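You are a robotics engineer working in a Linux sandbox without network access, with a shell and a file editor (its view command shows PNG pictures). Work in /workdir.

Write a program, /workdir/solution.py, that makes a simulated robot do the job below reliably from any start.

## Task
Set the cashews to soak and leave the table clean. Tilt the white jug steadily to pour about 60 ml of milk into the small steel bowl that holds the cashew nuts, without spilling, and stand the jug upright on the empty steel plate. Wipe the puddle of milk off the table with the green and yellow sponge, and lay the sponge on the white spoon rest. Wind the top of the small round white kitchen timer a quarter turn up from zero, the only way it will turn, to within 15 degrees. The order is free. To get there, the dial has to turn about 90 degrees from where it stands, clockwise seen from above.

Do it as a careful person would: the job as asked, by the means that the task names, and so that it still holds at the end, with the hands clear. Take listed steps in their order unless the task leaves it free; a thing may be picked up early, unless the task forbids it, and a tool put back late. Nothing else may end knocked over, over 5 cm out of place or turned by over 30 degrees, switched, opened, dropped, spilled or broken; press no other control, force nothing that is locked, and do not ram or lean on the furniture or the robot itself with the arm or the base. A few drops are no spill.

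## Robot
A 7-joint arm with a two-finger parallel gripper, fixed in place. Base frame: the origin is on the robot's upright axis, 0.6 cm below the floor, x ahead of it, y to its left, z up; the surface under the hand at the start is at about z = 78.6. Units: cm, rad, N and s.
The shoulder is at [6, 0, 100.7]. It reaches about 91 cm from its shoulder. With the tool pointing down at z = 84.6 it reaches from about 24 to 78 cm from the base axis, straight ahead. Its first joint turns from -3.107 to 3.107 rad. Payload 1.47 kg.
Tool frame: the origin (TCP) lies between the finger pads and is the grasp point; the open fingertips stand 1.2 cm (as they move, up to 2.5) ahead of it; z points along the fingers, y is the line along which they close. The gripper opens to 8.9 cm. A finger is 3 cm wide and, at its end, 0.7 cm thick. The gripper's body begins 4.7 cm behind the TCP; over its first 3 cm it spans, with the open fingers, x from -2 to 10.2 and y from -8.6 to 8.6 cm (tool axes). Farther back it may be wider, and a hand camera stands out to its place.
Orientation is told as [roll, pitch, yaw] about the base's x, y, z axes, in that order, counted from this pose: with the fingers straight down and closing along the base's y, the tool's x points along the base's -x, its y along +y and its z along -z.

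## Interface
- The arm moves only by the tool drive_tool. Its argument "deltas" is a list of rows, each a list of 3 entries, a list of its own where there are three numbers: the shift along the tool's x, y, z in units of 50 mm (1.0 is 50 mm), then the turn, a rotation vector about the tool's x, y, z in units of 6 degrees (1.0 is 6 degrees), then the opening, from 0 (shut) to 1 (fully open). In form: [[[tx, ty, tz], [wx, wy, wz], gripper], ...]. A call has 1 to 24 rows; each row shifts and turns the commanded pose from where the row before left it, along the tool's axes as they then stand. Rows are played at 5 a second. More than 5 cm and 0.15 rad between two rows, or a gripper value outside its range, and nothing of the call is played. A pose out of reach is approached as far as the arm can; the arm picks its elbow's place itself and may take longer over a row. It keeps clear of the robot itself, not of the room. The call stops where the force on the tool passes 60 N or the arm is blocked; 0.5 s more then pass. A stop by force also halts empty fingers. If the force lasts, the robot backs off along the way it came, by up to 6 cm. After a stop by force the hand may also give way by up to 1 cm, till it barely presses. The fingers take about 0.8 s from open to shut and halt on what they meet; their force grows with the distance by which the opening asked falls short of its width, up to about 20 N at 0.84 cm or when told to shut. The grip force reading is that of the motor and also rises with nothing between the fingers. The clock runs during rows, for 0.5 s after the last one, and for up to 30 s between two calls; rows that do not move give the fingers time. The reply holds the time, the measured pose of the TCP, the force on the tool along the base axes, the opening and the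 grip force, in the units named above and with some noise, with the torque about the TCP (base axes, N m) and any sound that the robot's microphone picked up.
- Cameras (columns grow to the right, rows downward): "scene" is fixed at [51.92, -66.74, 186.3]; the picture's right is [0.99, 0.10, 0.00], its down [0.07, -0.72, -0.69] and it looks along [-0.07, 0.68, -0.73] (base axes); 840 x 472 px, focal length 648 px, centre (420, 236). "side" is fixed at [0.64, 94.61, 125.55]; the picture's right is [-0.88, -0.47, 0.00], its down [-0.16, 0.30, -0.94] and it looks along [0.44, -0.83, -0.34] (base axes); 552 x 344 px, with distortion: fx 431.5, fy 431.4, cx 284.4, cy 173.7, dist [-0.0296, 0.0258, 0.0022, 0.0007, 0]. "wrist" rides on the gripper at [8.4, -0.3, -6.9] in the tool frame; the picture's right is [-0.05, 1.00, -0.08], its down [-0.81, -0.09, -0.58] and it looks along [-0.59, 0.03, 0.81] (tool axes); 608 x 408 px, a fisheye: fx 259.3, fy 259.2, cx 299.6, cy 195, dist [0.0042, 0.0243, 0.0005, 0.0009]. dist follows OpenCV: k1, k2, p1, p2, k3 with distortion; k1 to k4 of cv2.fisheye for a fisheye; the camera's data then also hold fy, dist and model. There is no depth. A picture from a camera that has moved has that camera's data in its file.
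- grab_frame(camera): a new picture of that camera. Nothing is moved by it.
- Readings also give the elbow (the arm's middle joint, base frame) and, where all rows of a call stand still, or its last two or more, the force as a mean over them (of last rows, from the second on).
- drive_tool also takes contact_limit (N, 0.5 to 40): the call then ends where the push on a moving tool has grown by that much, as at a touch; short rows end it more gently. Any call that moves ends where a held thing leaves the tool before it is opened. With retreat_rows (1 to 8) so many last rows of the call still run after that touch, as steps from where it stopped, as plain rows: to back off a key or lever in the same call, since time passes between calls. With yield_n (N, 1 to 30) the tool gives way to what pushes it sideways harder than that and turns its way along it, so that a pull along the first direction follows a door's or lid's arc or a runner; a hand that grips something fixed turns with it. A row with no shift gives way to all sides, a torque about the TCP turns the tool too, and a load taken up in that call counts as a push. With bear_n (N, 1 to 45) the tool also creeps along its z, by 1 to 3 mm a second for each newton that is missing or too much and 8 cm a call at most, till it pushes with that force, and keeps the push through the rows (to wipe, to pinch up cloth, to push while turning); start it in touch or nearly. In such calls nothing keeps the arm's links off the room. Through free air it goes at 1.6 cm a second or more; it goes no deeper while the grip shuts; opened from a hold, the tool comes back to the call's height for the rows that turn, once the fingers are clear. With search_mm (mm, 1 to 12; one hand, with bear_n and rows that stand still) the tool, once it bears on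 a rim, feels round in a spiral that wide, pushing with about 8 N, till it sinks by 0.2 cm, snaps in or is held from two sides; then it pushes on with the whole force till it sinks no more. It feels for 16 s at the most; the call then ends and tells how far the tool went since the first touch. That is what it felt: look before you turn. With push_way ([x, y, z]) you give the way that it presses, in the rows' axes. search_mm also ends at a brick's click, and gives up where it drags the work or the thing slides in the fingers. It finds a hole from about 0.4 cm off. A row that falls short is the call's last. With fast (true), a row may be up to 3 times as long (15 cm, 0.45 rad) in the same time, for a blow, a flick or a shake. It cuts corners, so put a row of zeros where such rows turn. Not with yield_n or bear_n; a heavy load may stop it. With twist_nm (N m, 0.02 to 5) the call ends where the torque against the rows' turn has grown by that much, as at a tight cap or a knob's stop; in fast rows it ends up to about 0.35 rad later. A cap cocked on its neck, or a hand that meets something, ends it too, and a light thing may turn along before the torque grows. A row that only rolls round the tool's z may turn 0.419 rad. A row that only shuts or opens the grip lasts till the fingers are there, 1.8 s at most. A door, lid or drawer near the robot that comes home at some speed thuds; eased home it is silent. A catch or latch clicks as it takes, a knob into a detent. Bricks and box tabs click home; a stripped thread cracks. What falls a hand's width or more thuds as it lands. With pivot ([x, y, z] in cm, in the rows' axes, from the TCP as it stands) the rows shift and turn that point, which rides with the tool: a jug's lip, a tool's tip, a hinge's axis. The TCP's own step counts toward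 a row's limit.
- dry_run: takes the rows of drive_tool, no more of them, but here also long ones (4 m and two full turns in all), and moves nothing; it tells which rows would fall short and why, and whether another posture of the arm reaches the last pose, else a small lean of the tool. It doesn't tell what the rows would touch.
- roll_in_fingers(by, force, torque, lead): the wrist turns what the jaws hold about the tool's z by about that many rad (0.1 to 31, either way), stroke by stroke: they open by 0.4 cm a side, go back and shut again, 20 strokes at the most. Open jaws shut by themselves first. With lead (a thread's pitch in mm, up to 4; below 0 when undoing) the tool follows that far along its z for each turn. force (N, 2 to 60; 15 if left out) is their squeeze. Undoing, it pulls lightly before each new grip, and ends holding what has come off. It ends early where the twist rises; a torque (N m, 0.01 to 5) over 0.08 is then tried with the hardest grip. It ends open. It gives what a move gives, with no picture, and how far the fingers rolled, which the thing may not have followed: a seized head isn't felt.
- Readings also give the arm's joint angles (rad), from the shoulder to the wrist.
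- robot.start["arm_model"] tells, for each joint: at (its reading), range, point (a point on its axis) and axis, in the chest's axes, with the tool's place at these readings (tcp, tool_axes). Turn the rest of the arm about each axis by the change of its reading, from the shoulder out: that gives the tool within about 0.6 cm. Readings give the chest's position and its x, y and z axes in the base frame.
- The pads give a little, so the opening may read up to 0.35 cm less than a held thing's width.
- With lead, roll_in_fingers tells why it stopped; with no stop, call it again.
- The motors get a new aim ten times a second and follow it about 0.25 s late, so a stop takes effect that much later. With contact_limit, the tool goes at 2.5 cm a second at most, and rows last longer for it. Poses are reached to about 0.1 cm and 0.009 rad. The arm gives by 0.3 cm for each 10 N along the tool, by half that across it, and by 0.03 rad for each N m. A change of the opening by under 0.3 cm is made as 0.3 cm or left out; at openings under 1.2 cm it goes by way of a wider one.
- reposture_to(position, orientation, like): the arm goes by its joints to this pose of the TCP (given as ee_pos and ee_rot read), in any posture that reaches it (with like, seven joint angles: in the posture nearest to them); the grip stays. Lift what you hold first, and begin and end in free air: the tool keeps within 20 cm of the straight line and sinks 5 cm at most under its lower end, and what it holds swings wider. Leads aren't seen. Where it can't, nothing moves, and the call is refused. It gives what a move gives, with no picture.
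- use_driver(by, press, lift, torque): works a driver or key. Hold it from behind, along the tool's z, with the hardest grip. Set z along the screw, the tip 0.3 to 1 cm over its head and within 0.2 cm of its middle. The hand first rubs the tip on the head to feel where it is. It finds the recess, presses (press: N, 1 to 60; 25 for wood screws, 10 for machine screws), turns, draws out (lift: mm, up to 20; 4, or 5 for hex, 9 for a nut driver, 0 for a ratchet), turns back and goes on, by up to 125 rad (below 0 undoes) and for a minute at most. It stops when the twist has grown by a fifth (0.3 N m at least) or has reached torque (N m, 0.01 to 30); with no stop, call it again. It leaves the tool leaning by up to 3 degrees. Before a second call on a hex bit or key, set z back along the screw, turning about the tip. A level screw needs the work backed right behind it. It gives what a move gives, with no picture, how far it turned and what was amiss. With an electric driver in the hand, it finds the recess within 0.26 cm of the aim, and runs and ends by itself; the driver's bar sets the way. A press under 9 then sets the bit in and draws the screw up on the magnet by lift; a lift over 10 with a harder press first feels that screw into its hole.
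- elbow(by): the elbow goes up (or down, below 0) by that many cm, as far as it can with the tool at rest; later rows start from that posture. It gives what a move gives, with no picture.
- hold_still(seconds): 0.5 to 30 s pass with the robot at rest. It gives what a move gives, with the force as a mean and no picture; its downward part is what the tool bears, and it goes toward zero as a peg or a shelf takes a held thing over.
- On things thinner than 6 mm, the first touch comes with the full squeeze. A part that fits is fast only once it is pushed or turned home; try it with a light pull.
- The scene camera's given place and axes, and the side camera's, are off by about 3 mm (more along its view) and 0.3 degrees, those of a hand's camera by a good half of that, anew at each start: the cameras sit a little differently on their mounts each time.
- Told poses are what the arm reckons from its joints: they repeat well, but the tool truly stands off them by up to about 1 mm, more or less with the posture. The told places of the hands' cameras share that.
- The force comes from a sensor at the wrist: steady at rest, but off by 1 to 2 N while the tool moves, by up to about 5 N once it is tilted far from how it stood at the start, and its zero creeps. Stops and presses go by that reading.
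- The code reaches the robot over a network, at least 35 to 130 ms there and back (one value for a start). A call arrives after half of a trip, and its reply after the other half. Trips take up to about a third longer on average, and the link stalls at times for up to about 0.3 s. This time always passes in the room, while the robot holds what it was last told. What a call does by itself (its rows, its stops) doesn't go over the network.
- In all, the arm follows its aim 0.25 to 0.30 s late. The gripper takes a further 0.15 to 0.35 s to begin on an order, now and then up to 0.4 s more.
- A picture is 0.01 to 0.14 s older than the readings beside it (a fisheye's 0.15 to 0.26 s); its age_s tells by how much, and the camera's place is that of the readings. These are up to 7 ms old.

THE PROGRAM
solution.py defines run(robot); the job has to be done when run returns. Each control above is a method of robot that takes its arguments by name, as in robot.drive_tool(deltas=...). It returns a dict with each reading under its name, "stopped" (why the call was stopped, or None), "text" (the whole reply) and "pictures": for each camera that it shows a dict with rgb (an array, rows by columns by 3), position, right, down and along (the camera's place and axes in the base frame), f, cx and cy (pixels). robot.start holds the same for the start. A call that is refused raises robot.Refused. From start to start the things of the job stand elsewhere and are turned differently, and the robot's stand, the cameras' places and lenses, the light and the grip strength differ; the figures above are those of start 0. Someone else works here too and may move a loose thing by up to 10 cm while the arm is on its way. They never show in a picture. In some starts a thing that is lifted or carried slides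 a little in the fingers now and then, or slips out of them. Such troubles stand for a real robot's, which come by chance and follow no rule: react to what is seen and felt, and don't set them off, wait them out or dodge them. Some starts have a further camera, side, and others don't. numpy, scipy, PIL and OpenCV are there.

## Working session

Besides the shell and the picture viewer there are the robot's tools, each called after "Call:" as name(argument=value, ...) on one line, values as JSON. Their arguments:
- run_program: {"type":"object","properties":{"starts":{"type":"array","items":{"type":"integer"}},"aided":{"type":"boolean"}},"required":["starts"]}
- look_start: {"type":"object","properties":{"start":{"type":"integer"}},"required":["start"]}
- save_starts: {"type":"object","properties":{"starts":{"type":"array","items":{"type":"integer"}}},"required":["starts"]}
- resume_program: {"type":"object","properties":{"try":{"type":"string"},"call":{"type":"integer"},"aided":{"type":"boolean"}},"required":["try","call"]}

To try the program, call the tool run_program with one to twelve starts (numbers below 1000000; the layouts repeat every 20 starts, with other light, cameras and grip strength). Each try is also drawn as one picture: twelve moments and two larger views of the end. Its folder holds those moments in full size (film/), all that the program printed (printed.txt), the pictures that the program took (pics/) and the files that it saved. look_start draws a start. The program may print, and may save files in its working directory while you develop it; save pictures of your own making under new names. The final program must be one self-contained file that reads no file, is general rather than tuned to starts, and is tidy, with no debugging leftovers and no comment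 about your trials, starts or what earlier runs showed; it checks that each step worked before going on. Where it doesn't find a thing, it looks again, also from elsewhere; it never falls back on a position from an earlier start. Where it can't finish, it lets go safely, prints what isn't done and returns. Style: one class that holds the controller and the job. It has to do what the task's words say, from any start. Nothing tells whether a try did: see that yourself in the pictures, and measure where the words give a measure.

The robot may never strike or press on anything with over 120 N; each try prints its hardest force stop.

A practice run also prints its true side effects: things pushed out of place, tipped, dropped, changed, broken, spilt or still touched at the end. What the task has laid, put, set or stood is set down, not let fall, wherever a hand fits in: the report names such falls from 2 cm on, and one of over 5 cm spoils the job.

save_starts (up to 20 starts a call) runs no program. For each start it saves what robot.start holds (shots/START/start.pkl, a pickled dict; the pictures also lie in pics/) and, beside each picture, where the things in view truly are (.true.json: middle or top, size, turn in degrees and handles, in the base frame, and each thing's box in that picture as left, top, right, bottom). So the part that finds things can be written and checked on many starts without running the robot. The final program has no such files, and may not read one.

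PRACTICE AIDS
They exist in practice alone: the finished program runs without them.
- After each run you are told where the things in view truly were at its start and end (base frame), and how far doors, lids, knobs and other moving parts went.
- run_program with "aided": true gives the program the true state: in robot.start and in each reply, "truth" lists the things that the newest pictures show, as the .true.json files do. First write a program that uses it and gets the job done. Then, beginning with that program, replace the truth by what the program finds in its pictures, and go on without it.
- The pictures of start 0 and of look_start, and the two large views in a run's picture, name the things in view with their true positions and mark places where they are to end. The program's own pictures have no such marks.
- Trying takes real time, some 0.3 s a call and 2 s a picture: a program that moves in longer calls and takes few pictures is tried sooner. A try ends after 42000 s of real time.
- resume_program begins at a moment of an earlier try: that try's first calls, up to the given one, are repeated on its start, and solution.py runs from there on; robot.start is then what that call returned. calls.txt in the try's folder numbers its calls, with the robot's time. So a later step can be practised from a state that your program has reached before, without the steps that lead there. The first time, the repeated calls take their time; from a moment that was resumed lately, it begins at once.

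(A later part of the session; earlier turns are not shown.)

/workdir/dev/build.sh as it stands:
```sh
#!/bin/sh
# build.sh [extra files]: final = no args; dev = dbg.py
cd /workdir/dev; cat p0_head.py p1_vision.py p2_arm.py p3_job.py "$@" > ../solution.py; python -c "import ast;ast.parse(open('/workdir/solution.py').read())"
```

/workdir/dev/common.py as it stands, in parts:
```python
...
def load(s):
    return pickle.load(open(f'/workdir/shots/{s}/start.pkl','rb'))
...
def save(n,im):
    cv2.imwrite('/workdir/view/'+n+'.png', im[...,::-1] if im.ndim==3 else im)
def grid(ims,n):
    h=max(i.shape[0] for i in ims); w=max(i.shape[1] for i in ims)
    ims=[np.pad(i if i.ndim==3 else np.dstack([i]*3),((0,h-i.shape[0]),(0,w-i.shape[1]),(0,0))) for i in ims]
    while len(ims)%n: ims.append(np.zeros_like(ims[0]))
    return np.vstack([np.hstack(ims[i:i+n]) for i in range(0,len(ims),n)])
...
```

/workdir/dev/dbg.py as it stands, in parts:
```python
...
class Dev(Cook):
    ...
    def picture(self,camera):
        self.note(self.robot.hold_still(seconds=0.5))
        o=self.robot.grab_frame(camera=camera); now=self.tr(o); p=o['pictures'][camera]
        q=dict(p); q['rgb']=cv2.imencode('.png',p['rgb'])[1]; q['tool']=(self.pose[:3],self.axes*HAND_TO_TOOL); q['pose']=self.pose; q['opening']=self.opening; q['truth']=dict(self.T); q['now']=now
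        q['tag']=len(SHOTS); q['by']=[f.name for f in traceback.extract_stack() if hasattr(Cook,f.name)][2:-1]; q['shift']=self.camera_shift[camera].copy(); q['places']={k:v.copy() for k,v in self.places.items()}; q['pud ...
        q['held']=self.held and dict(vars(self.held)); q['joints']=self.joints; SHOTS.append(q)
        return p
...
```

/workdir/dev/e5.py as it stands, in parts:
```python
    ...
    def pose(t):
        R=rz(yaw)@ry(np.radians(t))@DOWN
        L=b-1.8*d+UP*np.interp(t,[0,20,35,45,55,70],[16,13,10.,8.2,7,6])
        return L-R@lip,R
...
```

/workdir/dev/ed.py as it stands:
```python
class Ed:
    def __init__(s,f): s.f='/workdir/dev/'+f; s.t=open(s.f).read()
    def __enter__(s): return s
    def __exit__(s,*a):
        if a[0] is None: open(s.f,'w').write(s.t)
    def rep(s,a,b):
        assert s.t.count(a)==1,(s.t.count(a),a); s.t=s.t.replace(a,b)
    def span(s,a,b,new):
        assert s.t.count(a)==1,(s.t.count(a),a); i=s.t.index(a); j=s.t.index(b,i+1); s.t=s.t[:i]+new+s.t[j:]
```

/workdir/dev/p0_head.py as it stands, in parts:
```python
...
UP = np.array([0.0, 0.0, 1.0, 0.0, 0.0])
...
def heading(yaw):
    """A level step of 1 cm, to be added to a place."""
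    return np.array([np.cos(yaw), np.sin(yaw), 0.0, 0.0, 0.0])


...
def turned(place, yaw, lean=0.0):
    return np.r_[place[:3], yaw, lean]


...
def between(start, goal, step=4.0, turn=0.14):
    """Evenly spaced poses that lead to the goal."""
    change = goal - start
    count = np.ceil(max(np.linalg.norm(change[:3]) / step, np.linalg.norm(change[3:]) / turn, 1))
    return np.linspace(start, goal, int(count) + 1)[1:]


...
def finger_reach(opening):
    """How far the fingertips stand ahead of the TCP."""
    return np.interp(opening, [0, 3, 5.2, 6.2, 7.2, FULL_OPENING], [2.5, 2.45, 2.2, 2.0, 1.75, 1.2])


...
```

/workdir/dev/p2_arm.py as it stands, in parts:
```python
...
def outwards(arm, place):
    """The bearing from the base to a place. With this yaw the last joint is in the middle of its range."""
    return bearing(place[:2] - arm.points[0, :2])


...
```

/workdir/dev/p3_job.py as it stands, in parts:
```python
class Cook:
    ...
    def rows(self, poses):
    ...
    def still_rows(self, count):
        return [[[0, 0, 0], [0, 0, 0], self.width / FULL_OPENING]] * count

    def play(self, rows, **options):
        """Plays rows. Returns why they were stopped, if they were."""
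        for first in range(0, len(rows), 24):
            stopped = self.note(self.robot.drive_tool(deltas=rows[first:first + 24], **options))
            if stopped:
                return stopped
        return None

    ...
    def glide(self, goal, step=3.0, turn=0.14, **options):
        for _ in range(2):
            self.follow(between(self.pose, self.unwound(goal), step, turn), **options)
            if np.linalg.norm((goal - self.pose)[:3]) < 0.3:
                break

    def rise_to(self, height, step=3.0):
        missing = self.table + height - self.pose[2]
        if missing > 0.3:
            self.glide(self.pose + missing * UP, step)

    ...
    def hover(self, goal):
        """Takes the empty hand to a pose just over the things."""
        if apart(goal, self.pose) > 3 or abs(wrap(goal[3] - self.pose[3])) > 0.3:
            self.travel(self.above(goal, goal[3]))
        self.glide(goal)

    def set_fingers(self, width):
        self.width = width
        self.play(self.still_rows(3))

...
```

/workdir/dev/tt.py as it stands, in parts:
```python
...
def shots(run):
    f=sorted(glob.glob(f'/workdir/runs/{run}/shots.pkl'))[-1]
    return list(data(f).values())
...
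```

```bash
cd /workdir; sed -n 1,30p runs/017_start69/log.txt | cut -c1-170; grep -E 'turn_dial|find_index' runs/017_start69/log.txt | head -12| cut -c1-150;  echo; grep -A22 'lay_sponge' runs/017_start70/log.txt | cut -c1-150; grep -E 'turn_dial|find_index' runs/017_start70/log.txt | head -14| cut -c1-150; grep -h 'lift jug ->' runs/01[567]*/log.txt | cut -c1-140
```

```text
15.4 #4 seek_puddle -> 
15.4 #4 first_look ->  [] False 77.2
35.0 #5 track jug -> 0.16 [39.84, -37.4, 77.2, 2.84] 0.53 w
41.1 #6 track jug -> 0.29 [40.0, -37.56, 77.2, 2.82] 0.57 w
44.5 #8 align_scene_camera ->  milk 210.41 table 77.52 [77.4, 79.8] [-1.04, 0.44, 0.0]
55.9 #10 check_hold -> True [-0.04, 0.0, -9.02, -0.01, 0.0] op 6.16 28.5 true [-0.02, 0.01, -9.01] 0 lean 0.06
57.3 #11 check_hold -> False [-0.04, 0.0, -9.02, -0.01, 0.0] op 6.16 27.4 true [-0.01, 0.02, -9.01] 0 lean 0.06
59.2 #11 touch_down ->  8.96 [0.0, 0.2, -2.2] 6.16 27.9
62.6 lift jug !!RAISED RuntimeError('the jug has slid in the fingers')
62.6 pour_milk !!RAISED RuntimeError('the jug has slid in the fingers')
62.6 soak_cashews !!RAISED RuntimeError('the jug has slid in the fingers')
63.9 #11 recover -> 
69.6 #12 track jug -> 0.07 [39.86, -37.48, 77.52, -3.44] 0.65 w
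75.7 #13 track jug -> 0.12 [39.78, -37.44, 77.52, -3.45] 0.74 w
89.3 #16 check_hold -> True [0.0, 0.0, -8.99, 0.0, 0.0] op 6.16 27.6 true [0.01, 0.01, -9.03] 0 lean -0.4
90.7 #17 check_hold -> False [0.0, 0.0, -8.99, 0.0, 0.0] op 6.16 27.8 true [0.01, 0.01, -9.03] 0 lean -0.4
92.6 #17 touch_down ->  8.98 [0.1, 0.2, -0.3] 6.16 28.0
96.0 lift jug !!RAISED RuntimeError('the jug has slid in the fingers')
96.0 pour_milk !!RAISED RuntimeError('the jug has slid in the fingers')
96.0 soak_cashews !!RAISED RuntimeError('the jug has slid in the fingers')
97.2 #17 recover -> 
103.0 #18 track jug -> 0.11 [39.79, -37.47, 77.52, -3.44] 0.65 w
109.1 #19 track jug -> 0.07 [39.75, -37.47, 77.52, -3.45] 0.73 w
122.7 #22 check_hold -> True [-0.04, 0.0, -9.04, 0.06, 0.0] op 6.16 27.4 true [-0.02, 0.08, -9.08] 0 lean 0.0
124.0 #23 check_hold -> False [-0.04, 0.0, -9.04, 0.06, 0.0] op 6.16 28.1 true [-0.02, 0.08, -9.08] 0 lean 0.0
126.2 #23 touch_down ->  8.97 [0.1, 0.2, -2.3] 6.16 27.2
129.4 lift jug !!RAISED RuntimeError('the jug has slid in the fingers')
129.4 pour_milk !!RAISED RuntimeError('the jug has slid in the fingers')
129.4 soak_cashews !!RAISED RuntimeError('the jug has slid in the fingers')
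130.6 #23 recover -> 
664.9 #118 find_index -> -0.1
686.3 #120 turn_dial 1.62 20 ->  93.0
714.5 #127 find_index -0.1 -> -1.02
735.2 #129 turn_dial 0.92 26 ->  92.7
762.8 #136 find_index -1.02 -> -1.94
784.1 #138 turn_dial 0.93 32 ->  93.13
799.5 #142 find_index -1.94 -> 3.36
819.0 #144 turn_dial 0.98 32 ->  92.85
832.1 #147 find_index 3.36 -> 2.36
851.4 #149 turn_dial 1.0 32 ->  92.55
861.6 #152 find_index 2.36 -> 1.39
870.4 #154 find_index -> 1.4

183.8 #32 lay_sponge -> 
188.4 #33 track timer -> 0.13 [15.56, 41.56, 78.4, 0.0] 0.72 w
191.0 #34 track timer -> 0.08 [15.56, 41.64, 78.4, 0.0] 0.42 w
194.4 #35 track timer -> 0.04 [15.56, 41.6, 78.4, 0.0] 0.52 w
197.8 #36 track timer -> 0.04 [15.56, 41.56, 78.4, 0.0] 0.55 w
200.9 #37 track timer -> 0.04 [15.56, 41.52, 78.4, 0.0] 0.54 w
200.9 #37 find_index -> -1.93
203.5 #38 track timer -> 0.06 [15.52, 41.56, 78.4, 0.0] 0.52 w
222.4 #39 turn_dial 1.62 20 ->  92.76
227.2 #40 track timer -> 0.43 [15.68, 41.96, 78.4, 0.0] 0.42 w
233.0 #41 track timer -> 0.09 [15.72, 42.04, 78.4, 0.0] 0.41 w
236.4 #42 track timer -> 0.08 [15.64, 42.04, 78.4, 0.0] 0.52 w
236.4 #42 find_index -1.93 -> 2.84
238.4 #43 track timer -> 0.0 [15.64, 42.04, 78.4, 0.0] 0.5 w
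256.9 #44 turn_dial 1.51 26 ->  92.67
261.6 #45 track timer -> 0.95 [16.08, 42.88, 78.4, 0.0] 0.54 w
263.6 #46 track timer -> 0.04 [16.12, 42.88, 78.4, 0.0] 0.54 w
267.6 #47 track timer -> 0.06 [16.16, 42.92, 78.4, 0.0] 0.4 w
267.6 #47 find_index 2.84 -> 1.34
269.6 #48 track timer -> 0.04 [16.16, 42.88, 78.4, 0.0] 0.42 w
288.4 #49 turn_dial 1.51 32 ->  92.55
292.3 #50 track timer -> 0.77 [16.76, 43.36, 78.4, 0.0] 0.47 w
294.3 #51 track timer -> 0.0 [16.76, 43.36, 78.4, 0.0] 0.41 w
200.9 #37 find_index -> -1.93
222.4 #39 turn_dial 1.62 20 ->  92.76
236.4 #42 find_index -1.93 -> 2.84
256.9 #44 turn_dial 1.51 26 ->  92.67
267.6 #47 find_index 2.84 -> 1.34
288.4 #49 turn_dial 1.51 32 ->  92.55
312.1 #55 find_index 1.34 -> 0.01
333.0 #57 turn_dial 1.34 32 ->  92.25
361.2 #64 find_index 0.01 -> -1.31
383.4 #66 turn_dial 1.34 32 ->  92.97
398.2 #70 find_index -1.31 -> -2.58
415.8 #74 find_index -> -2.58
435.6 #76 turn_dial 1.27 20 ->  92.96
448.4 #79 find_index -2.58 -> 2.53
51.6 #10 lift jug ->  [-0.0, -0.0, -6.05, -0.0, -0.0] op 7.25 28.3 true [-0.08, -0.04, -6.06] 0 lean 0.11
77.9 #14 lift jug ->  [-0.0, -0.0, -6.14, -0.0, -0.0] op 7.07 28.1 true [-0.05, -0.07, -6.55] 0 lean -0.52
44.6 #10 lift jug ->  [-0.0, -0.0, -6.09, -0.0, -0.0] op 7.18 26.7 true [0.12, 0.04, -6.12] 0 lean 0.0
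69.1 #10 lift jug ->  [-0.0, -0.0, -6.11, -0.0, -0.0] op 7.2 28.0 true [0.11, 0.03, -6.11] 0 lean -0.11
79.0 #10 lift jug ->  [-0.0, -0.0, -6.13, -0.0, -0.0] op 7.32 21.5 true [0.04, -0.01, -5.9] 0 lean -0.11
53.4 #10 lift jug ->  [-0.0, -0.0, -6.05, -0.0, -0.0] op 7.24 28.3 true [0.08, -0.02, -6.02] 0 lean -0.29
166.2 #26 lift jug ->  [-0.0, -0.0, -6.14, -0.0, -0.0] op 7.21 28.1 true [-0.09, -0.03, -6.21] 0 lean 0.11
68.7 #10 lift jug ->  [-0.0, -0.0, -6.16, -0.0, -0.0] op 7.2 23.4 true [-0.12, -0.01, -6.13] 0 lean 0.17
76.6 #10 lift jug ->  [-0.0, -0.0, -6.13, -0.0, -0.0] op 7.25 27.7 true [0.1, -0.03, -6.11] 0 lean 0.0
71.0 #10 lift jug ->  [-0.0, -0.0, -6.14, -0.0, -0.0] op 7.18 27.7 true [-0.03, 0.09, -6.26] 0 lean 0.0
59.5 #10 lift jug ->  [-0.0, -0.0, -6.11, -0.0, -0.0] op 7.24 28.4 true [-0.02, 0.06, -6.23] 0 lean -0.11
58.7 #10 lift jug ->  [-0.0, -0.0, -6.18, -0.0, -0.0] op 7.21 27.7 true [-0.05, -0.07, -6.19] 1 lean -0.11
58.8 #10 lift jug ->  [-0.0, -0.0, -6.16, -0.0, -0.0] op 7.2 25.5 true [0.0, 0.1, -6.09] 0 lean -0.11
140.1 #24 lift jug ->  [-0.0, -0.0, -6.03, -0.0, -0.0] op 7.25 24.9 true [-0.09, -0.02, -6.03] 0 lean -0.11
57.0 #10 lift jug ->  [-0.0, -0.0, -6.17, -0.0, -0.0] op 7.21 23.8 true [-0.13, -0.08, -6.1] 0 lean 0.06
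56.7 #10 lift jug ->  [-0.0, -0.0, -6.1, -0.0, -0.0] op 7.2 27.9 true [0.1, 0.08, -6.25] 0 lean -0.11
55.2 #10 lift jug ->  [-0.0, -0.0, -6.06, -0.0, -0.0] op 7.33 28.0 true [0.02, -0.01, -5.8] 0 lean -0.29
57.6 #10 lift jug ->  [-0.0, -0.0, -5.98, -0.0, -0.0] op 7.28 19.4 true [-0.14, 0.01, -5.95] 0 lean -0.0
57.9 #10 lift jug ->  [-0.0, -0.0, -6.12, -0.0, -0.0] op 7.21 27.9 true [-0.07, 0.02, -6.22] 0 lean 0.0
58.8 #10 lift jug ->  [-0.0, -0.0, -6.21, -0.0, -0.0] op 7.15 28.1 true [-0.02, 0.01, -6.31] 0 lean 0.0
60.8 #10 lift jug ->  [-0.0, -0.0, -6.01, -0.0, -0.0] op 7.24 27.7 true [-0.05, -0.06, -6.04] 0 lean -0.11
55.8 #10 lift jug ->  [-0.0, -0.0, -6.09, -0.0, -0.0] op 7.2 28.3 true [-0.11, -0.11, -6.24] 0 lean -0.29
```

```bash
cd /workdir/dev && python - <<'E'
from tt import *
S=pickle.load(open('/workdir/runs/017_start70/shots.pkl','rb'))
T=S[40]['truth']; print(T['dial']); print(T['kitchen timer']); print(T['milk jug'])
E
cat > x3.py <<'E'

class Dev(Dev):
    def truth_places(self):
        self.picture('wrist'); T=self.T; j=T['milk jug']; a=np.radians(j['yaw'])
        self.table=T['steel serving plate']['foot_top_z'][0]
        self.places['jug']=np.array([j['centre'][0]-1.83*np.cos(a),j['centre'][1]-1.83*np.sin(a),self.table,a,0])
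        self.places['timer']=np.r_[T['dial']['centre'][:2],self.table,0,0]
    def say(self,*a):
        r=self.reply; print(*a,'z %.2f'%(self.pose[2]-self.table),'op',r['opening'],'gf',r['grip_force'],'F',r['contact_force'],'Tz',r['torque'][2])
    def dial(self):
        self.truth_places(); d=self.T['dial']; print('   dial',{k:v for k,v in d.items() if k in('centre','value','turned_to','joint','at','state')},self.T.get('kitchen timer',{}).get('yaw'))
    def probe(self,pose,depth,lim=2.5):
        self.play(self.rows(between(self.pose,pose-depth*UP,0.1)),contact_limit=lim)
    def twist(self,angle,push,n=3):
        self.play(self.still_rows(5),bear_n=push); self.say('  pushed')
        for i in range(n):
            s=self.pose; self.play(self.rows(between(s,turned(s,s[3]-angle/n),turn=0.11)),bear_n=push); self.say('  turn')
    def work(self):
        self.truth_places(); t=self.places['timer']; out=outwards(self.arm,t)
        self.hover(turned(t,out+.4)+10*UP); self.dial()
        for w in (3.0,4.2,4.8,5.3,5.7):
            self.set_fingers(w); self.glide(turned(t,out+.4)+9.2*UP); self.probe(self.pose,2.3); self.say('probe',w,'tip %.2f'%(self.pose[2]-self.table-finger_reach(self.opening))); self.rise_to(9.4)
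        for w,push in ((4.2,20),(4.2,35),(5.0,30)):
            t=self.places['timer']; self.set_fingers(w); self.glide(turned(t,out+.4)+9.2*UP); self.probe(self.pose,2.3); self.say('press',w,push)
            self.twist(.6,push,2); self.rise_to(10); self.dial()
        t=self.places['timer']; self.set_fingers(7.8); self.glide(turned(t,out+.4)+9.2*UP); self.glide(turned(t,out+.4)+6*UP,1); self.set_fingers(6.8); self.set_fingers(4.9); self.say('grip')
        self.twist(.6,20,2); self.set_fingers(8.9); self.rise_to(10); self.dial()
        j=self.places['jug']; self.hover(j+13*UP); self.glide(j+6.4*UP,1.0); self.probe(self.pose,2.3); self.say('jug palm'); z0=self.pose[2]-self.table
        for z in (z0+.1,z0+.35,z0+.6):
            self.glide(self.places['jug']+z*UP,.3); self.set_fingers(7.8); self.set_fingers(5.0); self.say('shut')
            self.play(self.rows(between(self.pose,self.pose+1.2*UP,.3))+self.still_rows(8)); self.say(' lifted')
            self.play(self.rows(between(self.pose,self.pose-1.3*UP,.15)),contact_limit=2.5); self.set_fingers(8.9)
E
./build.sh dbg.py x3.py
```

```text
{'name': 'dial', 'centre': [15.6, 42.0, 83.2], 'moves': 'turns', 'axis': [0.0, 0.0, -1.0], 'pivot': [15.6, 42.0, 82.4], 'now': 1.0, 'shut_open': [0.0, 355.0]}
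{'name': 'kitchen timer', 'centre': [15.6, 42.0, 80.2], 'size': [6.2, 6.2, 3.4], 'yaw': -108.0, 'tilt': 0, 'foot_top_z': [78.4, 81.9]}
{'name': 'milk jug', 'centre': [72.4, 16.7, 83.8], 'size': [11.5, 7.5, 10.0], 'yaw': -82.0, 'tilt': 0, 'foot_top_z': [78.8, 88.8], 'handles': [[73.1, 11.4, 85.2]]}
```

```bash
cd /workdir/dev && sed -i "s/'value','turned_to'/'now'/" x3.py && ./build.sh dbg.py x3.py
```

```text
(no output)
```

Call:
run_program(starts=[69,70], aided=true)

```text
start 69: the program crashed; ended at 64 s after 42 calls; force stops 0; side effects: the hand isn't clear of timer/top; picture: runs/018_start69/film.png
truly, at the start (base frame, cm): milk jug middle [38.1, -36.9, 82.4], turned 162.0 degrees; cashew bowl middle [45.6, -21.8, 79.5], turned 91.0 degrees; steel serving plate middle [67.1, -22.6, 78.6], turned -84.0 degrees; sponge middle [37.9, 3.1, 79.1]; spoon rest middle [66.4, -5.8, 78.9], turned -176.0 degrees; dial middle [38.0, 30.1, 82.2], turned to 0.0 degrees (shut 0.0, open 355.0); cashew middle [43.6, -21.9, 78.2], turned -157.0 degrees; cashew middle [45.7, -23.9, 78.2], turned -69.0 degrees; cashew middle [46.0, -22.6, 78.4], turned -66.0 degrees; cashew middle [45.6, -21.3, 78.2], turned 118.0 degrees; cashew middle [45.5, -19.6, 78.2], turned 109.0 degrees; cashew middle [47.7, -21.7, 78.2], turned 22.0 degrees
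truly, at the end (base frame, cm): milk jug middle [38.1, -36.9, 82.4], turned 162.0 degrees; cashew bowl middle [45.6, -21.8, 79.5], turned 91.0 degrees; steel serving plate middle [67.1, -22.6, 78.6], turned -84.0 degrees; sponge middle [37.9, 3.1, 79.1]; spoon rest middle [66.4, -5.8, 78.9], turned -176.0 degrees; dial middle [38.7, 30.4, 82.2], turned to 43.8 degrees (shut 0.0, open 355.0); kitchen timer middle [38.7, 30.4, 79.2], turned 83.0 degrees; power key middle [51.9, 36.3, 83.4], slid to -0.0 (shut 0.0, open 0.1); menu key middle [51.7, 38.9, 83.4], slid to -0.0 (shut 0.0, open 0.1); plantain slice middle [59.2, 14.4, 78.4]; plantain slice middle [61.2, 15.4, 79.5]; plantain slice middle [63.2, 17.7, 78.6]; plantain slice middle [59.6, 11.5, 79.2]; plantain slice middle [57.9, 9.0, 78.8]; yellow bowl middle [63.2, 12.0, 80.0], turned -85.0 degrees; plantain slice middle [65.2, 14.9, 79.0]
truly, parts that move: dial turns from 0 (shut) to 355 (open) degrees: 0 at the start, 0 to 45.8 on the way, 43.8 at the end; power key slides from 0 (shut) to 1 (open) mm: -0 at the start, -0 to -0 on the way, -0 at the end; menu key slides from 0 (shut) to 1 (open) mm: -0 at the start, -0 to -0 on the way, -0 at the end; up key slides from 0 (shut) to 1 (open) mm: -0 at the start, -0 to -0 on the way, -0 at the end; down key slides from 0 (shut) to 1 (open) mm: -0 at the start, -0 to -0 on the way, -0 at the end; timer key slides from 0 (shut) to 1 (open) mm: -0 at the start, -0 to -0 on the way, -0 at the end; lock key slides from 0 (shut) to 1 (open) mm: -0 at the start, -0 to -0 on the way, -0 at the end
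   dial {'centre': [38.0, 30.1, 82.2], 'now': 0.0} 84.0
probe 3.0 tip 6.29 z 8.74 op 2.97 gf 0.0 F [-0.1, -0.2, 0.8] Tz 0.0
probe 4.2 tip 6.14 z 8.46 op 4.16 gf 0.8 F [0.0, -0.2, 0.9] Tz 0.0
probe 4.8 tip 6.02 z 8.27 op 4.76 gf 0.2 F [0.1, 0.0, 0.7] Tz 0.0
probe 5.3 tip 5.91 z 8.10 op 5.24 gf 0.6 F [0.1, -0.3, 0.8] Tz 0.0
probe 5.7 tip 5.61 z 7.71 op 5.68 gf 1.1 F [0.0, -0.3, 0.5] Tz 0.0
press 4.2 20 z 8.46 op 4.16 gf 0.2 F [-0.2, 0.2, 0.3] Tz 0.0
  pushed z 8.34 op 4.49 gf 8.1 F [-0.1, -0.5, 17.5] Tz 0.03
  turn z 8.62 op 4.21 gf 0.1 F [0.0, -0.3, 0.1] Tz 0.0
  turn z 8.58 op 4.23 gf 0.0 F [0.1, 0.1, -0.1] Tz 0.0
   dial {'centre': [38.4, 30.2, 82.2], 'now': 13.8} 83.0
press 4.2 35 z 8.47 op 4.23 gf 0.5 F [-0.2, -0.2, 0.5] Tz 0.0
  pushed z 8.49 op 3.89 gf 17.7 F [-1.6, -0.8, 33.6] Tz -0.01
  turn z 8.24 op 4.71 gf 16.1 F [-1.3, -2.6, 37.9] Tz 0.0
  turn z 8.42 op 4.12 gf 16.1 F [1.4, -0.3, 33.5] Tz 0.01
Traceback (most recent call last):
  File "solution.py", line 1427, in run
    try: Dev(robot).work()
         ~~~~~~~~~~~~~~~^^
  File "solution.py", line 1454, in work
    self.twist(.6,push,2); self.rise_to(10); self.dial()
                           ~~~~~~~~~~~~^^^^
  File "solution.py", line 683, in rise_to
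    self.glide(self.pose + missing * UP, step)
    ~~~~~~~~~~^^^^^^^^^^^^^^^^^^^^^^^^^^^^^^^^
  File "solution.py", line 676, in glide
    self.follow(between(self.pose, self.unwound(goal), step, turn), **options)
    ~~~~~~~~~~~^^^^^^^^^^^^^^^^^^^^^^^^^^^^^^^^^^^^^^^^^^^^^^^^^^^^^^^^^^^^^^^
  File "solution.py", line 1398, in follow
    super().follow(poses,**k); e=self.pose-poses[-1]; e[3]=wrap(e[3])
    ~~~~~~~~~~~~~~^^^^^^^^^^^
  File "solution.py", line 664, in follow
    raise RuntimeError(f"a move was {stopped}")
RuntimeError: a move was stopped in row 1: the held thing left the tool; the commanded pose is now the measured one

start 70: the program crashed; ended at 50 s after 33 calls; force stops 0; side effects: the hand isn't clear of timer/top; picture: runs/018_start70/film.png
truly, at the start (base frame, cm): milk jug middle [60.5, -8.9, 83.4], turned -129.0 degrees; cashew bowl middle [48.8, 1.2, 80.5], turned -109.0 degrees; steel serving plate middle [75.7, 18.4, 79.6], turned -36.0 degrees; sponge middle [28.5, 24.4, 80.1]; spoon rest middle [66.9, 33.4, 79.9], turned -148.0 degrees; dial middle [15.6, 41.6, 83.2], turned to 0.0 degrees (shut 0.0, open 355.0); plantain slice middle [51.3, 40.7, 79.8]; plantain slice middle [51.3, 43.8, 80.2]; plantain slice middle [54.9, 42.3, 79.4]; plantain slice middle [49.3, 45.9, 79.4]; plantain slice middle [50.3, 47.9, 80.5]; yellow bowl middle [53.9, 46.2, 81.0], turned -50.0 degrees; plantain slice middle [58.5, 42.3, 79.7]; plantain slice middle [53.9, 46.0, 79.4]; plantain slice middle [58.4, 45.5, 80.4]; plantain slice middle [53.9, 49.8, 80.0]
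truly, at the end (base frame, cm): milk jug middle [60.5, -8.9, 83.4], turned -129.0 degrees; cashew bowl middle [48.8, 1.2, 80.5], turned -109.0 degrees; steel serving plate middle [75.7, 18.4, 79.6], turned -36.0 degrees; sponge middle [28.5, 24.4, 80.1]; spoon rest middle [66.9, 33.4, 79.9], turned -148.0 degrees; dial middle [15.6, 41.8, 83.2], turned to 34.3 degrees (shut 0.0, open 355.0); kitchen timer middle [15.6, 41.8, 80.2], turned -21.0 degrees; plantain slice middle [49.3, 45.9, 79.4]; plantain slice middle [50.3, 47.9, 80.5]; plantain slice middle [51.3, 43.8, 80.2]; plantain slice middle [51.3, 40.7, 79.8]; plantain slice middle [50.6, 50.9, 79.6]; yellow bowl middle [53.9, 46.2, 81.0], turned -50.0 degrees; plantain slice middle [53.9, 46.0, 79.4]; plantain slice middle [53.9, 49.8, 80.0]; plantain slice middle [54.9, 42.3, 79.4]
truly, parts that move: dial turns from 0 (shut) to 355 (open) degrees: 0 at the start, 0 to 34.7 on the way, 34.3 at the end; power key slides from 0 (shut) to 1 (open) mm: -0 at the start, -0 to -0 on the way, -0 at the end; menu key slides from 0 (shut) to 1 (open) mm: -0 at the start, -0 to -0 on the way, -0 at the end; up key slides from 0 (shut) to 1 (open) mm: -0 at the start, -0 to -0 on the way, -0 at the end; down key slides from 0 (shut) to 1 (open) mm: -0 at the start, -0 to -0 on the way, -0 at the end; timer key slides from 0 (shut) to 1 (open) mm: -0 at the start, -0 to -0 on the way, -0 at the end; lock key slides from 0 (shut) to 1 (open) mm: -0 at the start, -0 to -0 on the way, -0 at the end
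   dial {'centre': [15.6, 41.6, 83.2], 'now': 0.0} -20.0
probe 3.0 tip 6.26 z 8.71 op 2.99 gf 0.0 F [-0.1, 0.1, 0.3] Tz 0.0
probe 4.2 tip 6.08 z 8.39 op 4.22 gf 0.2 F [0.1, -0.1, 0.4] Tz 0.0
probe 4.8 tip 5.95 z 8.20 op 4.79 gf 0.4 F [0.4, -0.2, 0.7] Tz -0.01
probe 5.3 tip 5.83 z 8.01 op 5.3 gf 0.5 F [0.0, -0.5, 0.2] Tz 0.0
probe 5.7 tip 5.48 z 7.57 op 5.75 gf 1.2 F [-0.2, 0.0, -0.1] Tz 0.0
press 4.2 20 z 8.42 op 4.22 gf 0.3 F [0.1, -0.4, 0.3] Tz 0.01
  pushed z 8.29 op 4.49 gf 5.1 F [-1.1, -3.6, 19.8] Tz 0.02
  turn z 8.30 op 4.49 gf 5.1 F [-0.5, -2.9, 19.6] Tz 0.01
  turn z 8.36 op 4.11 gf 13.0 F [-0.3, -3.5, 21.3] Tz -0.01
Traceback (most recent call last):
  File "solution.py", line 1427, in run
    try: Dev(robot).work()
         ~~~~~~~~~~~~~~~^^
  File "solution.py", line 1454, in work
    self.twist(.6,push,2); self.rise_to(10); self.dial()
                           ~~~~~~~~~~~~^^^^
  File "solution.py", line 683, in rise_to
    self.glide(self.pose + missing * UP, step)
    ~~~~~~~~~~^^^^^^^^^^^^^^^^^^^^^^^^^^^^^^^^
  File "solution.py", line 676, in glide
    self.follow(between(self.pose, self.unwound(goal), step, turn), **options)
    ~~~~~~~~~~~^^^^^^^^^^^^^^^^^^^^^^^^^^^^^^^^^^^^^^^^^^^^^^^^^^^^^^^^^^^^^^^
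  File "solution.py", line 1398, in follow
    super().follow(poses,**k); e=self.pose-poses[-1]; e[3]=wrap(e[3])
    ~~~~~~~~~~~~~~^^^^^^^^^^^
  File "solution.py", line 664, in follow
    raise RuntimeError(f"a move was {stopped}")
RuntimeError: a move was stopped in row 1: the held thing left the tool; the commanded pose is now the measured one
```

```bash
cd /workdir/dev && python - <<'E'
from ed import Ed
with Ed('x3.py') as e:
    e.span('        for w in (3.0','        j=self.places','''        for w,push in ((3.2,20),(3.6,12)):
            t=self.places['timer']; self.set_fingers(w); self.glide(turned(t,out+.4)+9.4*UP); self.probe(self.pose,2.3); self.say('press',w,push)
            s=self.pose; print(self.play(self.still_rows(5)+self.rows(between(s,turned(s,s[3]-1.571),turn=0.11))+self.still_rows(2),bear_n=push)); self.say('  turned 90')
            print(self.play(self.rows([self.pose+1*UP]))); self.play(self.rows([self.pose+1*UP])); self.dial()
        for z,push in ((6.0,20),(6.3,8)):
            t=self.places['timer']; self.set_fingers(7.8); self.glide(turned(t,out+.4)+9.2*UP); self.glide(turned(t,out+.4)+z*UP,1); self.set_fingers(6.8); self.set_fingers(4.9); self.say('grip',z,push)
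            self.twist(.7,push,2); self.set_fingers(8.9); self.rise_to(10); self.dial()
''')
E
./build.sh dbg.py x3.py
```

```text
(no output)
```

Call:
run_program(starts=[69,70], aided=true)

```text
start 69: the program ran to its end; ended at 116 s after 72 calls; force stops 0; side effects: the hand isn't clear of milk jug; picture: runs/019_start69/film.png
truly, at the start (base frame, cm): milk jug middle [38.1, -36.9, 82.4], turned 162.0 degrees; cashew bowl middle [45.6, -21.8, 79.5], turned 91.0 degrees; steel serving plate middle [67.1, -22.6, 78.6], turned -84.0 degrees; sponge middle [37.9, 3.1, 79.1]; spoon rest middle [66.4, -5.8, 78.9], turned -176.0 degrees; dial middle [38.0, 30.1, 82.2], turned to 0.0 degrees (shut 0.0, open 355.0); cashew middle [43.6, -21.9, 78.2], turned -157.0 degrees; cashew middle [45.7, -23.9, 78.2], turned -69.0 degrees; cashew middle [46.0, -22.6, 78.4], turned -66.0 degrees; cashew middle [45.6, -21.3, 78.2], turned 118.0 degrees; cashew middle [45.5, -19.6, 78.2], turned 109.0 degrees; cashew middle [47.7, -21.7, 78.2], turned 22.0 degrees
truly, at the end (base frame, cm): milk jug middle [38.2, -37.1, 82.4], turned 166.0 degrees; cashew bowl middle [45.6, -21.8, 79.5], turned 91.0 degrees; steel serving plate middle [67.1, -22.6, 78.6], turned -84.0 degrees; sponge middle [37.9, 3.1, 79.1]; spoon rest middle [66.4, -5.8, 78.9], turned -176.0 degrees; dial middle [38.9, 30.9, 82.2], turned to 199.1 degrees (shut 0.0, open 355.0); cashew middle [45.7, -23.9, 78.2], turned -69.0 degrees; cashew middle [46.0, -22.6, 78.4], turned -66.0 degrees; cashew middle [43.6, -21.9, 78.2], turned -157.0 degrees; cashew middle [45.6, -21.3, 78.2], turned 118.0 degrees; cashew middle [47.7, -21.7, 78.2], turned 22.0 degrees; cashew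 middle [45.5, -19.6, 78.2], turned 109.0 degrees; wooden spatula middle [69.4, -38.3, 78.0], turned 0.0 degrees
truly, parts that move: dial turns from 0 (shut) to 355 (open) degrees: 0 at the start, 0 to 204.2 on the way, 199.1 at the end; power key slides from 0 (shut) to 1 (open) mm: -0 at the start, -0 to -0 on the way, -0 at the end; menu key slides from 0 (shut) to 1 (open) mm: -0 at the start, -0 to -0 on the way, -0 at the end; up key slides from 0 (shut) to 1 (open) mm: -0 at the start, -0 to -0 on the way, -0 at the end; down key slides from 0 (shut) to 1 (open) mm: -0 at the start, -0 to -0 on the way, -0 at the end; timer key slides from 0 (shut) to 1 (open) mm: -0 at the start, -0 to -0 on the way, -0 at the end; lock key slides from 0 (shut) to 1 (open) mm: -0 at the start, -0 to -0 on the way, -0 at the end
   dial {'centre': [38.0, 30.1, 82.2], 'now': 0.0} 84.0
press 3.2 20 z 8.69 op 3.24 gf 0.3 F [0.3, 0.0, 0.6] Tz 0.0
None
  turned 90 z 8.41 op 2.88 gf 3.9 F [0.0, -0.3, 18.1] Tz 0.0
None
   dial {'centre': [38.1, 30.5, 82.2], 'now': 78.2} 83.0
press 3.6 12 z 8.64 op 3.56 gf 0.2 F [-0.1, -0.2, 0.6] Tz 0.0
None
  turned 90 z 8.59 op 3.63 gf 2.6 F [-0.1, -0.4, 11.3] Tz 0.03
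None
   dial {'centre': [38.2, 30.6, 82.2], 'now': 160.6} 82.0
grip 6.0 20 z 6.06 op 6.21 gf 27.3 F [-0.3, -0.2, 0.5] Tz -0.01
  pushed z 5.77 op 6.21 gf 27.4 F [-1.6, -0.7, 16.9] Tz 0.01
  turn z 5.42 op 6.21 gf 27.8 F [0.1, -0.2, 15.4] Tz 0.08
  turn z 5.42 op 6.21 gf 27.8 F [1.7, 0.3, 19.4] Tz 0.0
   dial {'centre': [38.8, 30.8, 82.2], 'now': 177.8} 61.0
grip 6.3 8 z 6.34 op 6.21 gf 27.9 F [0.4, 0.4, 0.7] Tz 0.01
  pushed z 6.34 op 6.21 gf 28.1 F [-0.2, -0.1, 7.9] Tz 0.03
  turn z 6.32 op 6.21 gf 27.8 F [-0.2, 0.0, 8.2] Tz 0.03
  turn z 6.32 op 6.21 gf 28.4 F [0.6, 0.2, 7.4] Tz 0.04
   dial {'centre': [38.9, 30.9, 82.2], 'now': 203.4} 48.0
jug palm z 5.41 op 8.88 gf 0.1 F [-0.1, 0.1, 0.6] Tz -0.01
shut z 5.54 op 7.43 gf 27.9 F [0.2, 0.2, 1.2] Tz -0.01
 lifted z 6.72 op 7.04 gf 28.2 F [0.0, -0.2, -0.5] Tz -0.01
shut z 5.80 op 7.36 gf 27.9 F [0.0, 0.1, 0.9] Tz 0.0
 lifted z 7.08 op 6.92 gf 28.3 F [0.0, -0.2, 0.6] Tz -0.01
shut z 5.99 op 7.29 gf 27.8 F [0.5, -0.2, 0.3] Tz -0.02
 lifted z 7.20 op 6.83 gf 27.5 F [0.5, -0.3, 0.3] Tz 0.0

start 70: the program ran to its end; ended at 119 s after 72 calls; force stops 0; side effects: the hand isn't clear of milk jug; picture: runs/019_start70/film.png
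truly, at the start (base frame, cm): milk jug middle [60.5, -8.9, 83.4], turned -129.0 degrees; cashew bowl middle [48.8, 1.2, 80.5], turned -109.0 degrees; steel serving plate middle [75.7, 18.4, 79.6], turned -36.0 degrees; sponge middle [28.5, 24.4, 80.1]; spoon rest middle [66.9, 33.4, 79.9], turned -148.0 degrees; dial middle [15.6, 41.6, 83.2], turned to 0.0 degrees (shut 0.0, open 355.0); plantain slice middle [51.3, 40.7, 79.8]; plantain slice middle [51.3, 43.8, 80.2]; plantain slice middle [54.9, 42.3, 79.4]; plantain slice middle [49.3, 45.9, 79.4]; plantain slice middle [50.3, 47.9, 80.5]; yellow bowl middle [53.9, 46.2, 81.0], turned -50.0 degrees; plantain slice middle [58.5, 42.3, 79.7]; plantain slice middle [53.9, 46.0, 79.4]; plantain slice middle [58.4, 45.5, 80.4]; plantain slice middle [53.9, 49.8, 80.0]
truly, at the end (base frame, cm): milk jug middle [60.6, -8.8, 83.4], turned -128.0 degrees; cashew bowl middle [48.8, 1.2, 80.5], turned -109.0 degrees; steel serving plate middle [75.7, 18.4, 79.6], turned -36.0 degrees; sponge middle [28.5, 24.4, 80.1]; spoon rest middle [66.9, 33.4, 79.9], turned -148.0 degrees; dial middle [15.7, 42.8, 83.2], turned to 199.8 degrees (shut 0.0, open 355.0); cashew middle [48.7, 0.7, 79.2], turned -82.0 degrees; cashew middle [48.8, 2.1, 79.4], turned 94.0 degrees; cashew middle [49.5, 3.2, 79.2], turned 91.0 degrees; cashew middle [46.9, 1.9, 79.2], turned -178.0 degrees; wooden spatula middle [89.7, 11.7, 79.0], turned 42.0 degrees
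truly, parts that move: dial turns from 0 (shut) to 355 (open) degrees: 0 at the start, 0 to 205.1 on the way, 199.8 at the end; power key slides from 0 (shut) to 1 (open) mm: -0 at the start, -0 to -0 on the way, -0 at the end; menu key slides from 0 (shut) to 1 (open) mm: -0 at the start, -0 to -0 on the way, -0 at the end; up key slides from 0 (shut) to 1 (open) mm: -0 at the start, -0 to -0 on the way, -0 at the end; down key slides from 0 (shut) to 1 (open) mm: -0 at the start, -0 to -0 on the way, -0 at the end; timer key slides from 0 (shut) to 1 (open) mm: -0 at the start, -0 to -0 on the way, -0 at the end; lock key slides from 0 (shut) to 1 (open) mm: -0 at the start, -0 to -0 on the way, -0 at the end
   dial {'centre': [15.6, 41.6, 83.2], 'now': 0.0} -20.0
press 3.2 20 z 8.70 op 3.2 gf 0.3 F [0.0, -0.1, 0.3] Tz -0.01
None
  turned 90 z 8.59 op 3.37 gf 3.1 F [-0.4, -2.8, 19.6] Tz 0.02
stopped in row 1: the held thing left the tool; the commanded pose is now the measured one
   dial {'centre': [15.6, 41.9, 83.2], 'now': 88.6} -22.0
press 3.6 12 z 8.61 op 3.6 gf 0.1 F [0.3, -0.2, 0.5] Tz 0.0
None
  turned 90 z 8.54 op 3.71 gf 2.4 F [0.6, -0.1, 11.1] Tz 0.02
stopped in row 1: the held thing left the tool; the commanded pose is now the measured one
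   dial {'centre': [15.6, 42.1, 83.2], 'now': 174.4} -23.0
grip 6.0 20 z 5.99 op 6.12 gf 20.2 F [0.0, 0.3, 0.1] Tz 0.0
  pushed z 5.51 op 6.12 gf 20.4 F [-0.4, -0.9, 14.5] Tz -0.02
  turn z 5.33 op 6.12 gf 20.0 F [-0.3, 0.4, 19.2] Tz 0.06
  turn z 5.32 op 6.12 gf 19.2 F [0.0, 0.4, 19.0] Tz 0.09
   dial {'centre': [15.7, 42.5, 83.2], 'now': 177.1} -59.0
grip 6.3 8 z 6.39 op 6.15 gf 19.6 F [-0.3, 0.0, 0.6] Tz 0.01
  pushed z 6.38 op 6.15 gf 19.4 F [-0.1, -0.8, 8.1] Tz 0.01
  turn z 6.37 op 6.15 gf 19.3 F [0.5, -0.3, 7.5] Tz 0.01
  turn z 6.34 op 6.15 gf 20.0 F [-0.5, -0.7, 9.0] Tz 0.01
   dial {'centre': [15.7, 42.8, 83.2], 'now': 204.4} -70.0
jug palm z 5.38 op 8.87 gf 0.0 F [-0.5, -0.1, 0.4] Tz 0.0
shut z 5.50 op 7.45 gf 20.2 F [0.1, -0.1, 0.8] Tz -0.01
 lifted z 6.63 op 7.45 gf 19.9 F [0.0, 0.0, -3.9] Tz -0.01
shut z 5.75 op 7.34 gf 19.7 F [0.1, -0.1, -0.1] Tz 0.0
 lifted z 6.93 op 7.34 gf 19.5 F [-0.3, -0.1, -4.1] Tz 0.0
shut z 6.09 op 7.24 gf 19.6 F [-0.4, 0.0, -0.2] Tz -0.01
 lifted z 7.22 op 7.24 gf 19.4 F [-0.2, 0.0, -3.9] Tz -0.01
```

```bash
cd /workdir/dev; cp x3.py x4.py && python - <<'E'
from ed import Ed
with Ed('x4.py') as e:
    e.t=e.t[:e.t.index('    def work')]+'''    def lifttest(self,h=1.2):
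        self.play(self.rows(between(self.pose,self.pose+h*UP,.2))+self.still_rows(5)); self.say(' lifted')
        self.play(self.rows(between(self.pose,self.pose-(h+.1)*UP,.15)),contact_limit=2.5); self.set_fingers(8.9)
    def work(self):
        self.truth_places(); j=self.places['jug']; self.hover(j+13*UP)
        self.glide(j+10.9*UP,1.0); self.set_fingers(6.8); self.set_fingers(4.5); self.say('rim')
        for i in range(4): self.play(self.rows(between(self.pose,self.pose-.6*UP,.15))+self.still_rows(2)); self.say(' push')
        self.set_fingers(8.9); self.glide(j+6.2*UP,1.0)
        for push in (2,12):
            self.probe(self.pose,1.5); self.play(self.still_rows(5),bear_n=push); self.say('palm',push)
            self.width=7.8; self.play(self.still_rows(3),bear_n=push); self.width=0; self.play(self.still_rows(5),bear_n=push); self.say(' shut'); self.lifttest(); self.rise_to(6.2)
        for dx,dyaw,lean in ((0,.2,0),(1.9,0,0),(0,0,.2)):
            self.truth_places(); j=self.places['jug']; self.glide(j+6.6*UP+dx*heading(j[3])+[0,0,0,dyaw,lean],.5); self.probe(self.pose,1.8); self.say('var',dx,dyaw,lean)
            self.set_fingers(7.8); self.set_fingers(0); self.say(' shut'); self.lifttest(); self.rise_to(6.8)
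        self.rise_to(14)
'''
E
./build.sh dbg.py x4.py; cat > t12.py <<'E'
from tt import *
ims=[]
for r in ('017_start61','017_start66','017_start73','017_start74'):
    S=pickle.load(open(f'/workdir/runs/{r}/shots.pkl','rb'))
    k=[p['tag'] for p in S if 'turn_dial' in p['by'] and 'surround' in p['by']][0]
    for p in S[k-1:k+1]:
        p['rgb']=cv2.imdecode(p['rgb'],1); ims.append(p['rgb'][70:330,150:450])
save('a',grid(ims,4))
E
python t12.py
```

```text
(no output)
```

Call:
run_program(starts=[69], aided=true)

```text
start 69: the program ran to its end; ended at 99 s after 58 calls; force stops 0; side effects: none; picture: runs/020_start69/film.png
truly, at the start (base frame, cm): milk jug middle [38.1, -36.9, 82.4], turned 162.0 degrees; cashew bowl middle [45.6, -21.8, 79.5], turned 91.0 degrees; steel serving plate middle [67.1, -22.6, 78.6], turned -84.0 degrees; sponge middle [37.9, 3.1, 79.1]; spoon rest middle [66.4, -5.8, 78.9], turned -176.0 degrees; dial middle [38.0, 30.1, 82.2], turned to 0.0 degrees (shut 0.0, open 355.0); cashew middle [43.6, -21.9, 78.2], turned -157.0 degrees; cashew middle [45.7, -23.9, 78.2], turned -69.0 degrees; cashew middle [46.0, -22.6, 78.4], turned -66.0 degrees; cashew middle [45.6, -21.3, 78.2], turned 118.0 degrees; cashew middle [45.5, -19.6, 78.2], turned 109.0 degrees; cashew middle [47.7, -21.7, 78.2], turned 22.0 degrees
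truly, at the end (base frame, cm): milk jug middle [41.2, -38.0, 82.4], turned 162.0 degrees; cashew bowl middle [45.6, -21.8, 79.5], turned 91.0 degrees; steel serving plate middle [67.1, -22.6, 78.6], turned -84.0 degrees; sponge middle [37.9, 3.1, 79.1]; spoon rest middle [66.4, -5.8, 78.9], turned -176.0 degrees; dial middle [38.0, 30.1, 82.2], turned to 0.0 degrees (shut 0.0, open 355.0); cashew middle [45.7, -23.9, 78.2], turned -69.0 degrees; cashew middle [46.0, -22.6, 78.4], turned -66.0 degrees; cashew middle [43.6, -21.9, 78.2], turned -157.0 degrees; cashew middle [47.7, -21.7, 78.2], turned 22.0 degrees; cashew middle [45.6, -21.3, 78.2], turned 118.0 degrees; cashew middle [45.5, -19.6, 78.2], turned 109.0 degrees; wooden spatula middle [69.4, -38.3, 78.0], turned 0.0 degrees
truly, parts that move: dial turns from 0 (shut) to 355 (open) degrees: 0 at the start, 0 to 0 on the way, 0 at the end
rim z 10.97 op 6.21 gf 28.4 F [-0.3, 0.1, 0.6] Tz 0.01
 push z 10.96 op 6.21 gf 27.8 F [-0.2, 0.5, 8.8] Tz 0.0
 push z 10.52 op 6.21 gf 27.9 F [0.5, 0.4, 10.6] Tz -0.01
 push z 9.99 op 6.21 gf 27.7 F [0.5, -0.7, 11.0] Tz -0.01
 push z 9.37 op 6.16 gf 28.1 F [0.0, -0.5, 10.7] Tz 0.0
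palm 2 z 5.41 op 8.88 gf 0.1 F [0.2, -0.4, 2.6] Tz 0.01
 shut z 5.59 op 7.43 gf 27.6 F [0.1, 0.1, 2.8] Tz 0.01
 lifted z 6.62 op 7.08 gf 22.7 F [0.0, 0.0, -1.6] Tz -0.01
palm 12 z 5.40 op 8.88 gf 0.0 F [0.3, 0.3, 12.7] Tz 0.0
 shut z 5.45 op 7.57 gf 26.6 F [-0.5, 1.4, 11.7] Tz 0.01
 lifted z 5.70 op 7.41 gf 26.7 F [0.0, -0.1, -1.7] Tz 0.0
var 0 0.2 0 z 5.42 op 8.83 gf 0.1 F [0.5, 0.0, 0.7] Tz 0.0
 shut z 5.45 op 7.41 gf 27.5 F [0.3, -0.2, 3.0] Tz 0.0
 lifted z 6.55 op 7.41 gf 27.3 F [0.3, 0.0, -3.5] Tz -0.01
var 1.9 0 0 z 5.41 op 8.88 gf 0.1 F [0.3, 0.2, 0.7] Tz 0.0
 shut z 5.72 op 7.15 gf 24.6 F [0.2, 0.3, 4.7] Tz -0.04
 lifted z 6.58 op 1.24 gf 8.7 F [0.2, -0.2, -0.9] Tz -0.02
var 0 0 0.2 z 5.86 op 8.83 gf 0.0 F [0.2, -0.5, 0.5] Tz -0.02
 shut z 5.89 op 7.31 gf 27.5 F [0.3, -0.2, 0.5] Tz -0.03
 lifted z 6.97 op 6.92 gf 22.8 F [0.1, -0.1, -1.1] Tz -0.02
```

View /workdir/view/a.png

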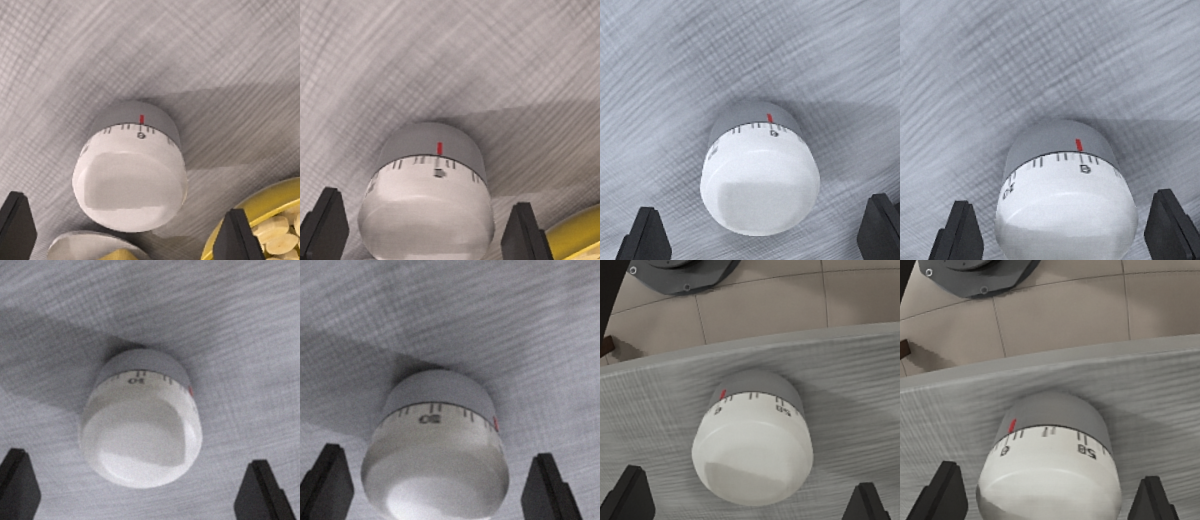

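```bash
cd /workdir/dev; python - <<'E'
from ed import Ed
with Ed('x4.py') as e:
    e.t=e.t[:e.t.index('    def work')]+'''    def work(self):
        self.truth_places(); j=self.places['jug']; self.hover(j+13*UP); self.glide(j+6.2*UP,1.0); self.probe(self.pose,1.8); z0=self.pose[2]-self.table; self.say('palm'); self.rise_to(6.2)
        for dyaw,dz in ((0,0),(0,-.15),(.1,0),(.2,0),(.2,.2),(.2,.45),(-.2,0),(.3,0),(.4,0),(-.1,-.15)):
            self.truth_places(); j=self.places['jug']; g=j+(z0+dz)*UP+[0,0,0,dyaw,0]; self.glide(g+.6*UP,.5); self.glide(g,.15); self.play(self.still_rows(2)); self.say('var',dyaw,dz,'yaw',self.T['milk jug']['yaw'])
            self.set_fingers(7.8); self.set_fingers(5); self.say(' shut'); self.lifttest(); self.rise_to(6.2)
        self.rise_to(14)
'''
    e.rep("self.play(self.rows(between(self.pose,self.pose+h*UP,.2))+self.still_rows(5)); self.say(' lifted')","st=self.play(self.rows(between(self.pose,self.pose+h*UP,.2))+self.still_rows(5)); self.say(' lifted',bool(st))")
E
./build.sh dbg.py x4.py
```

```text
(no output)
```

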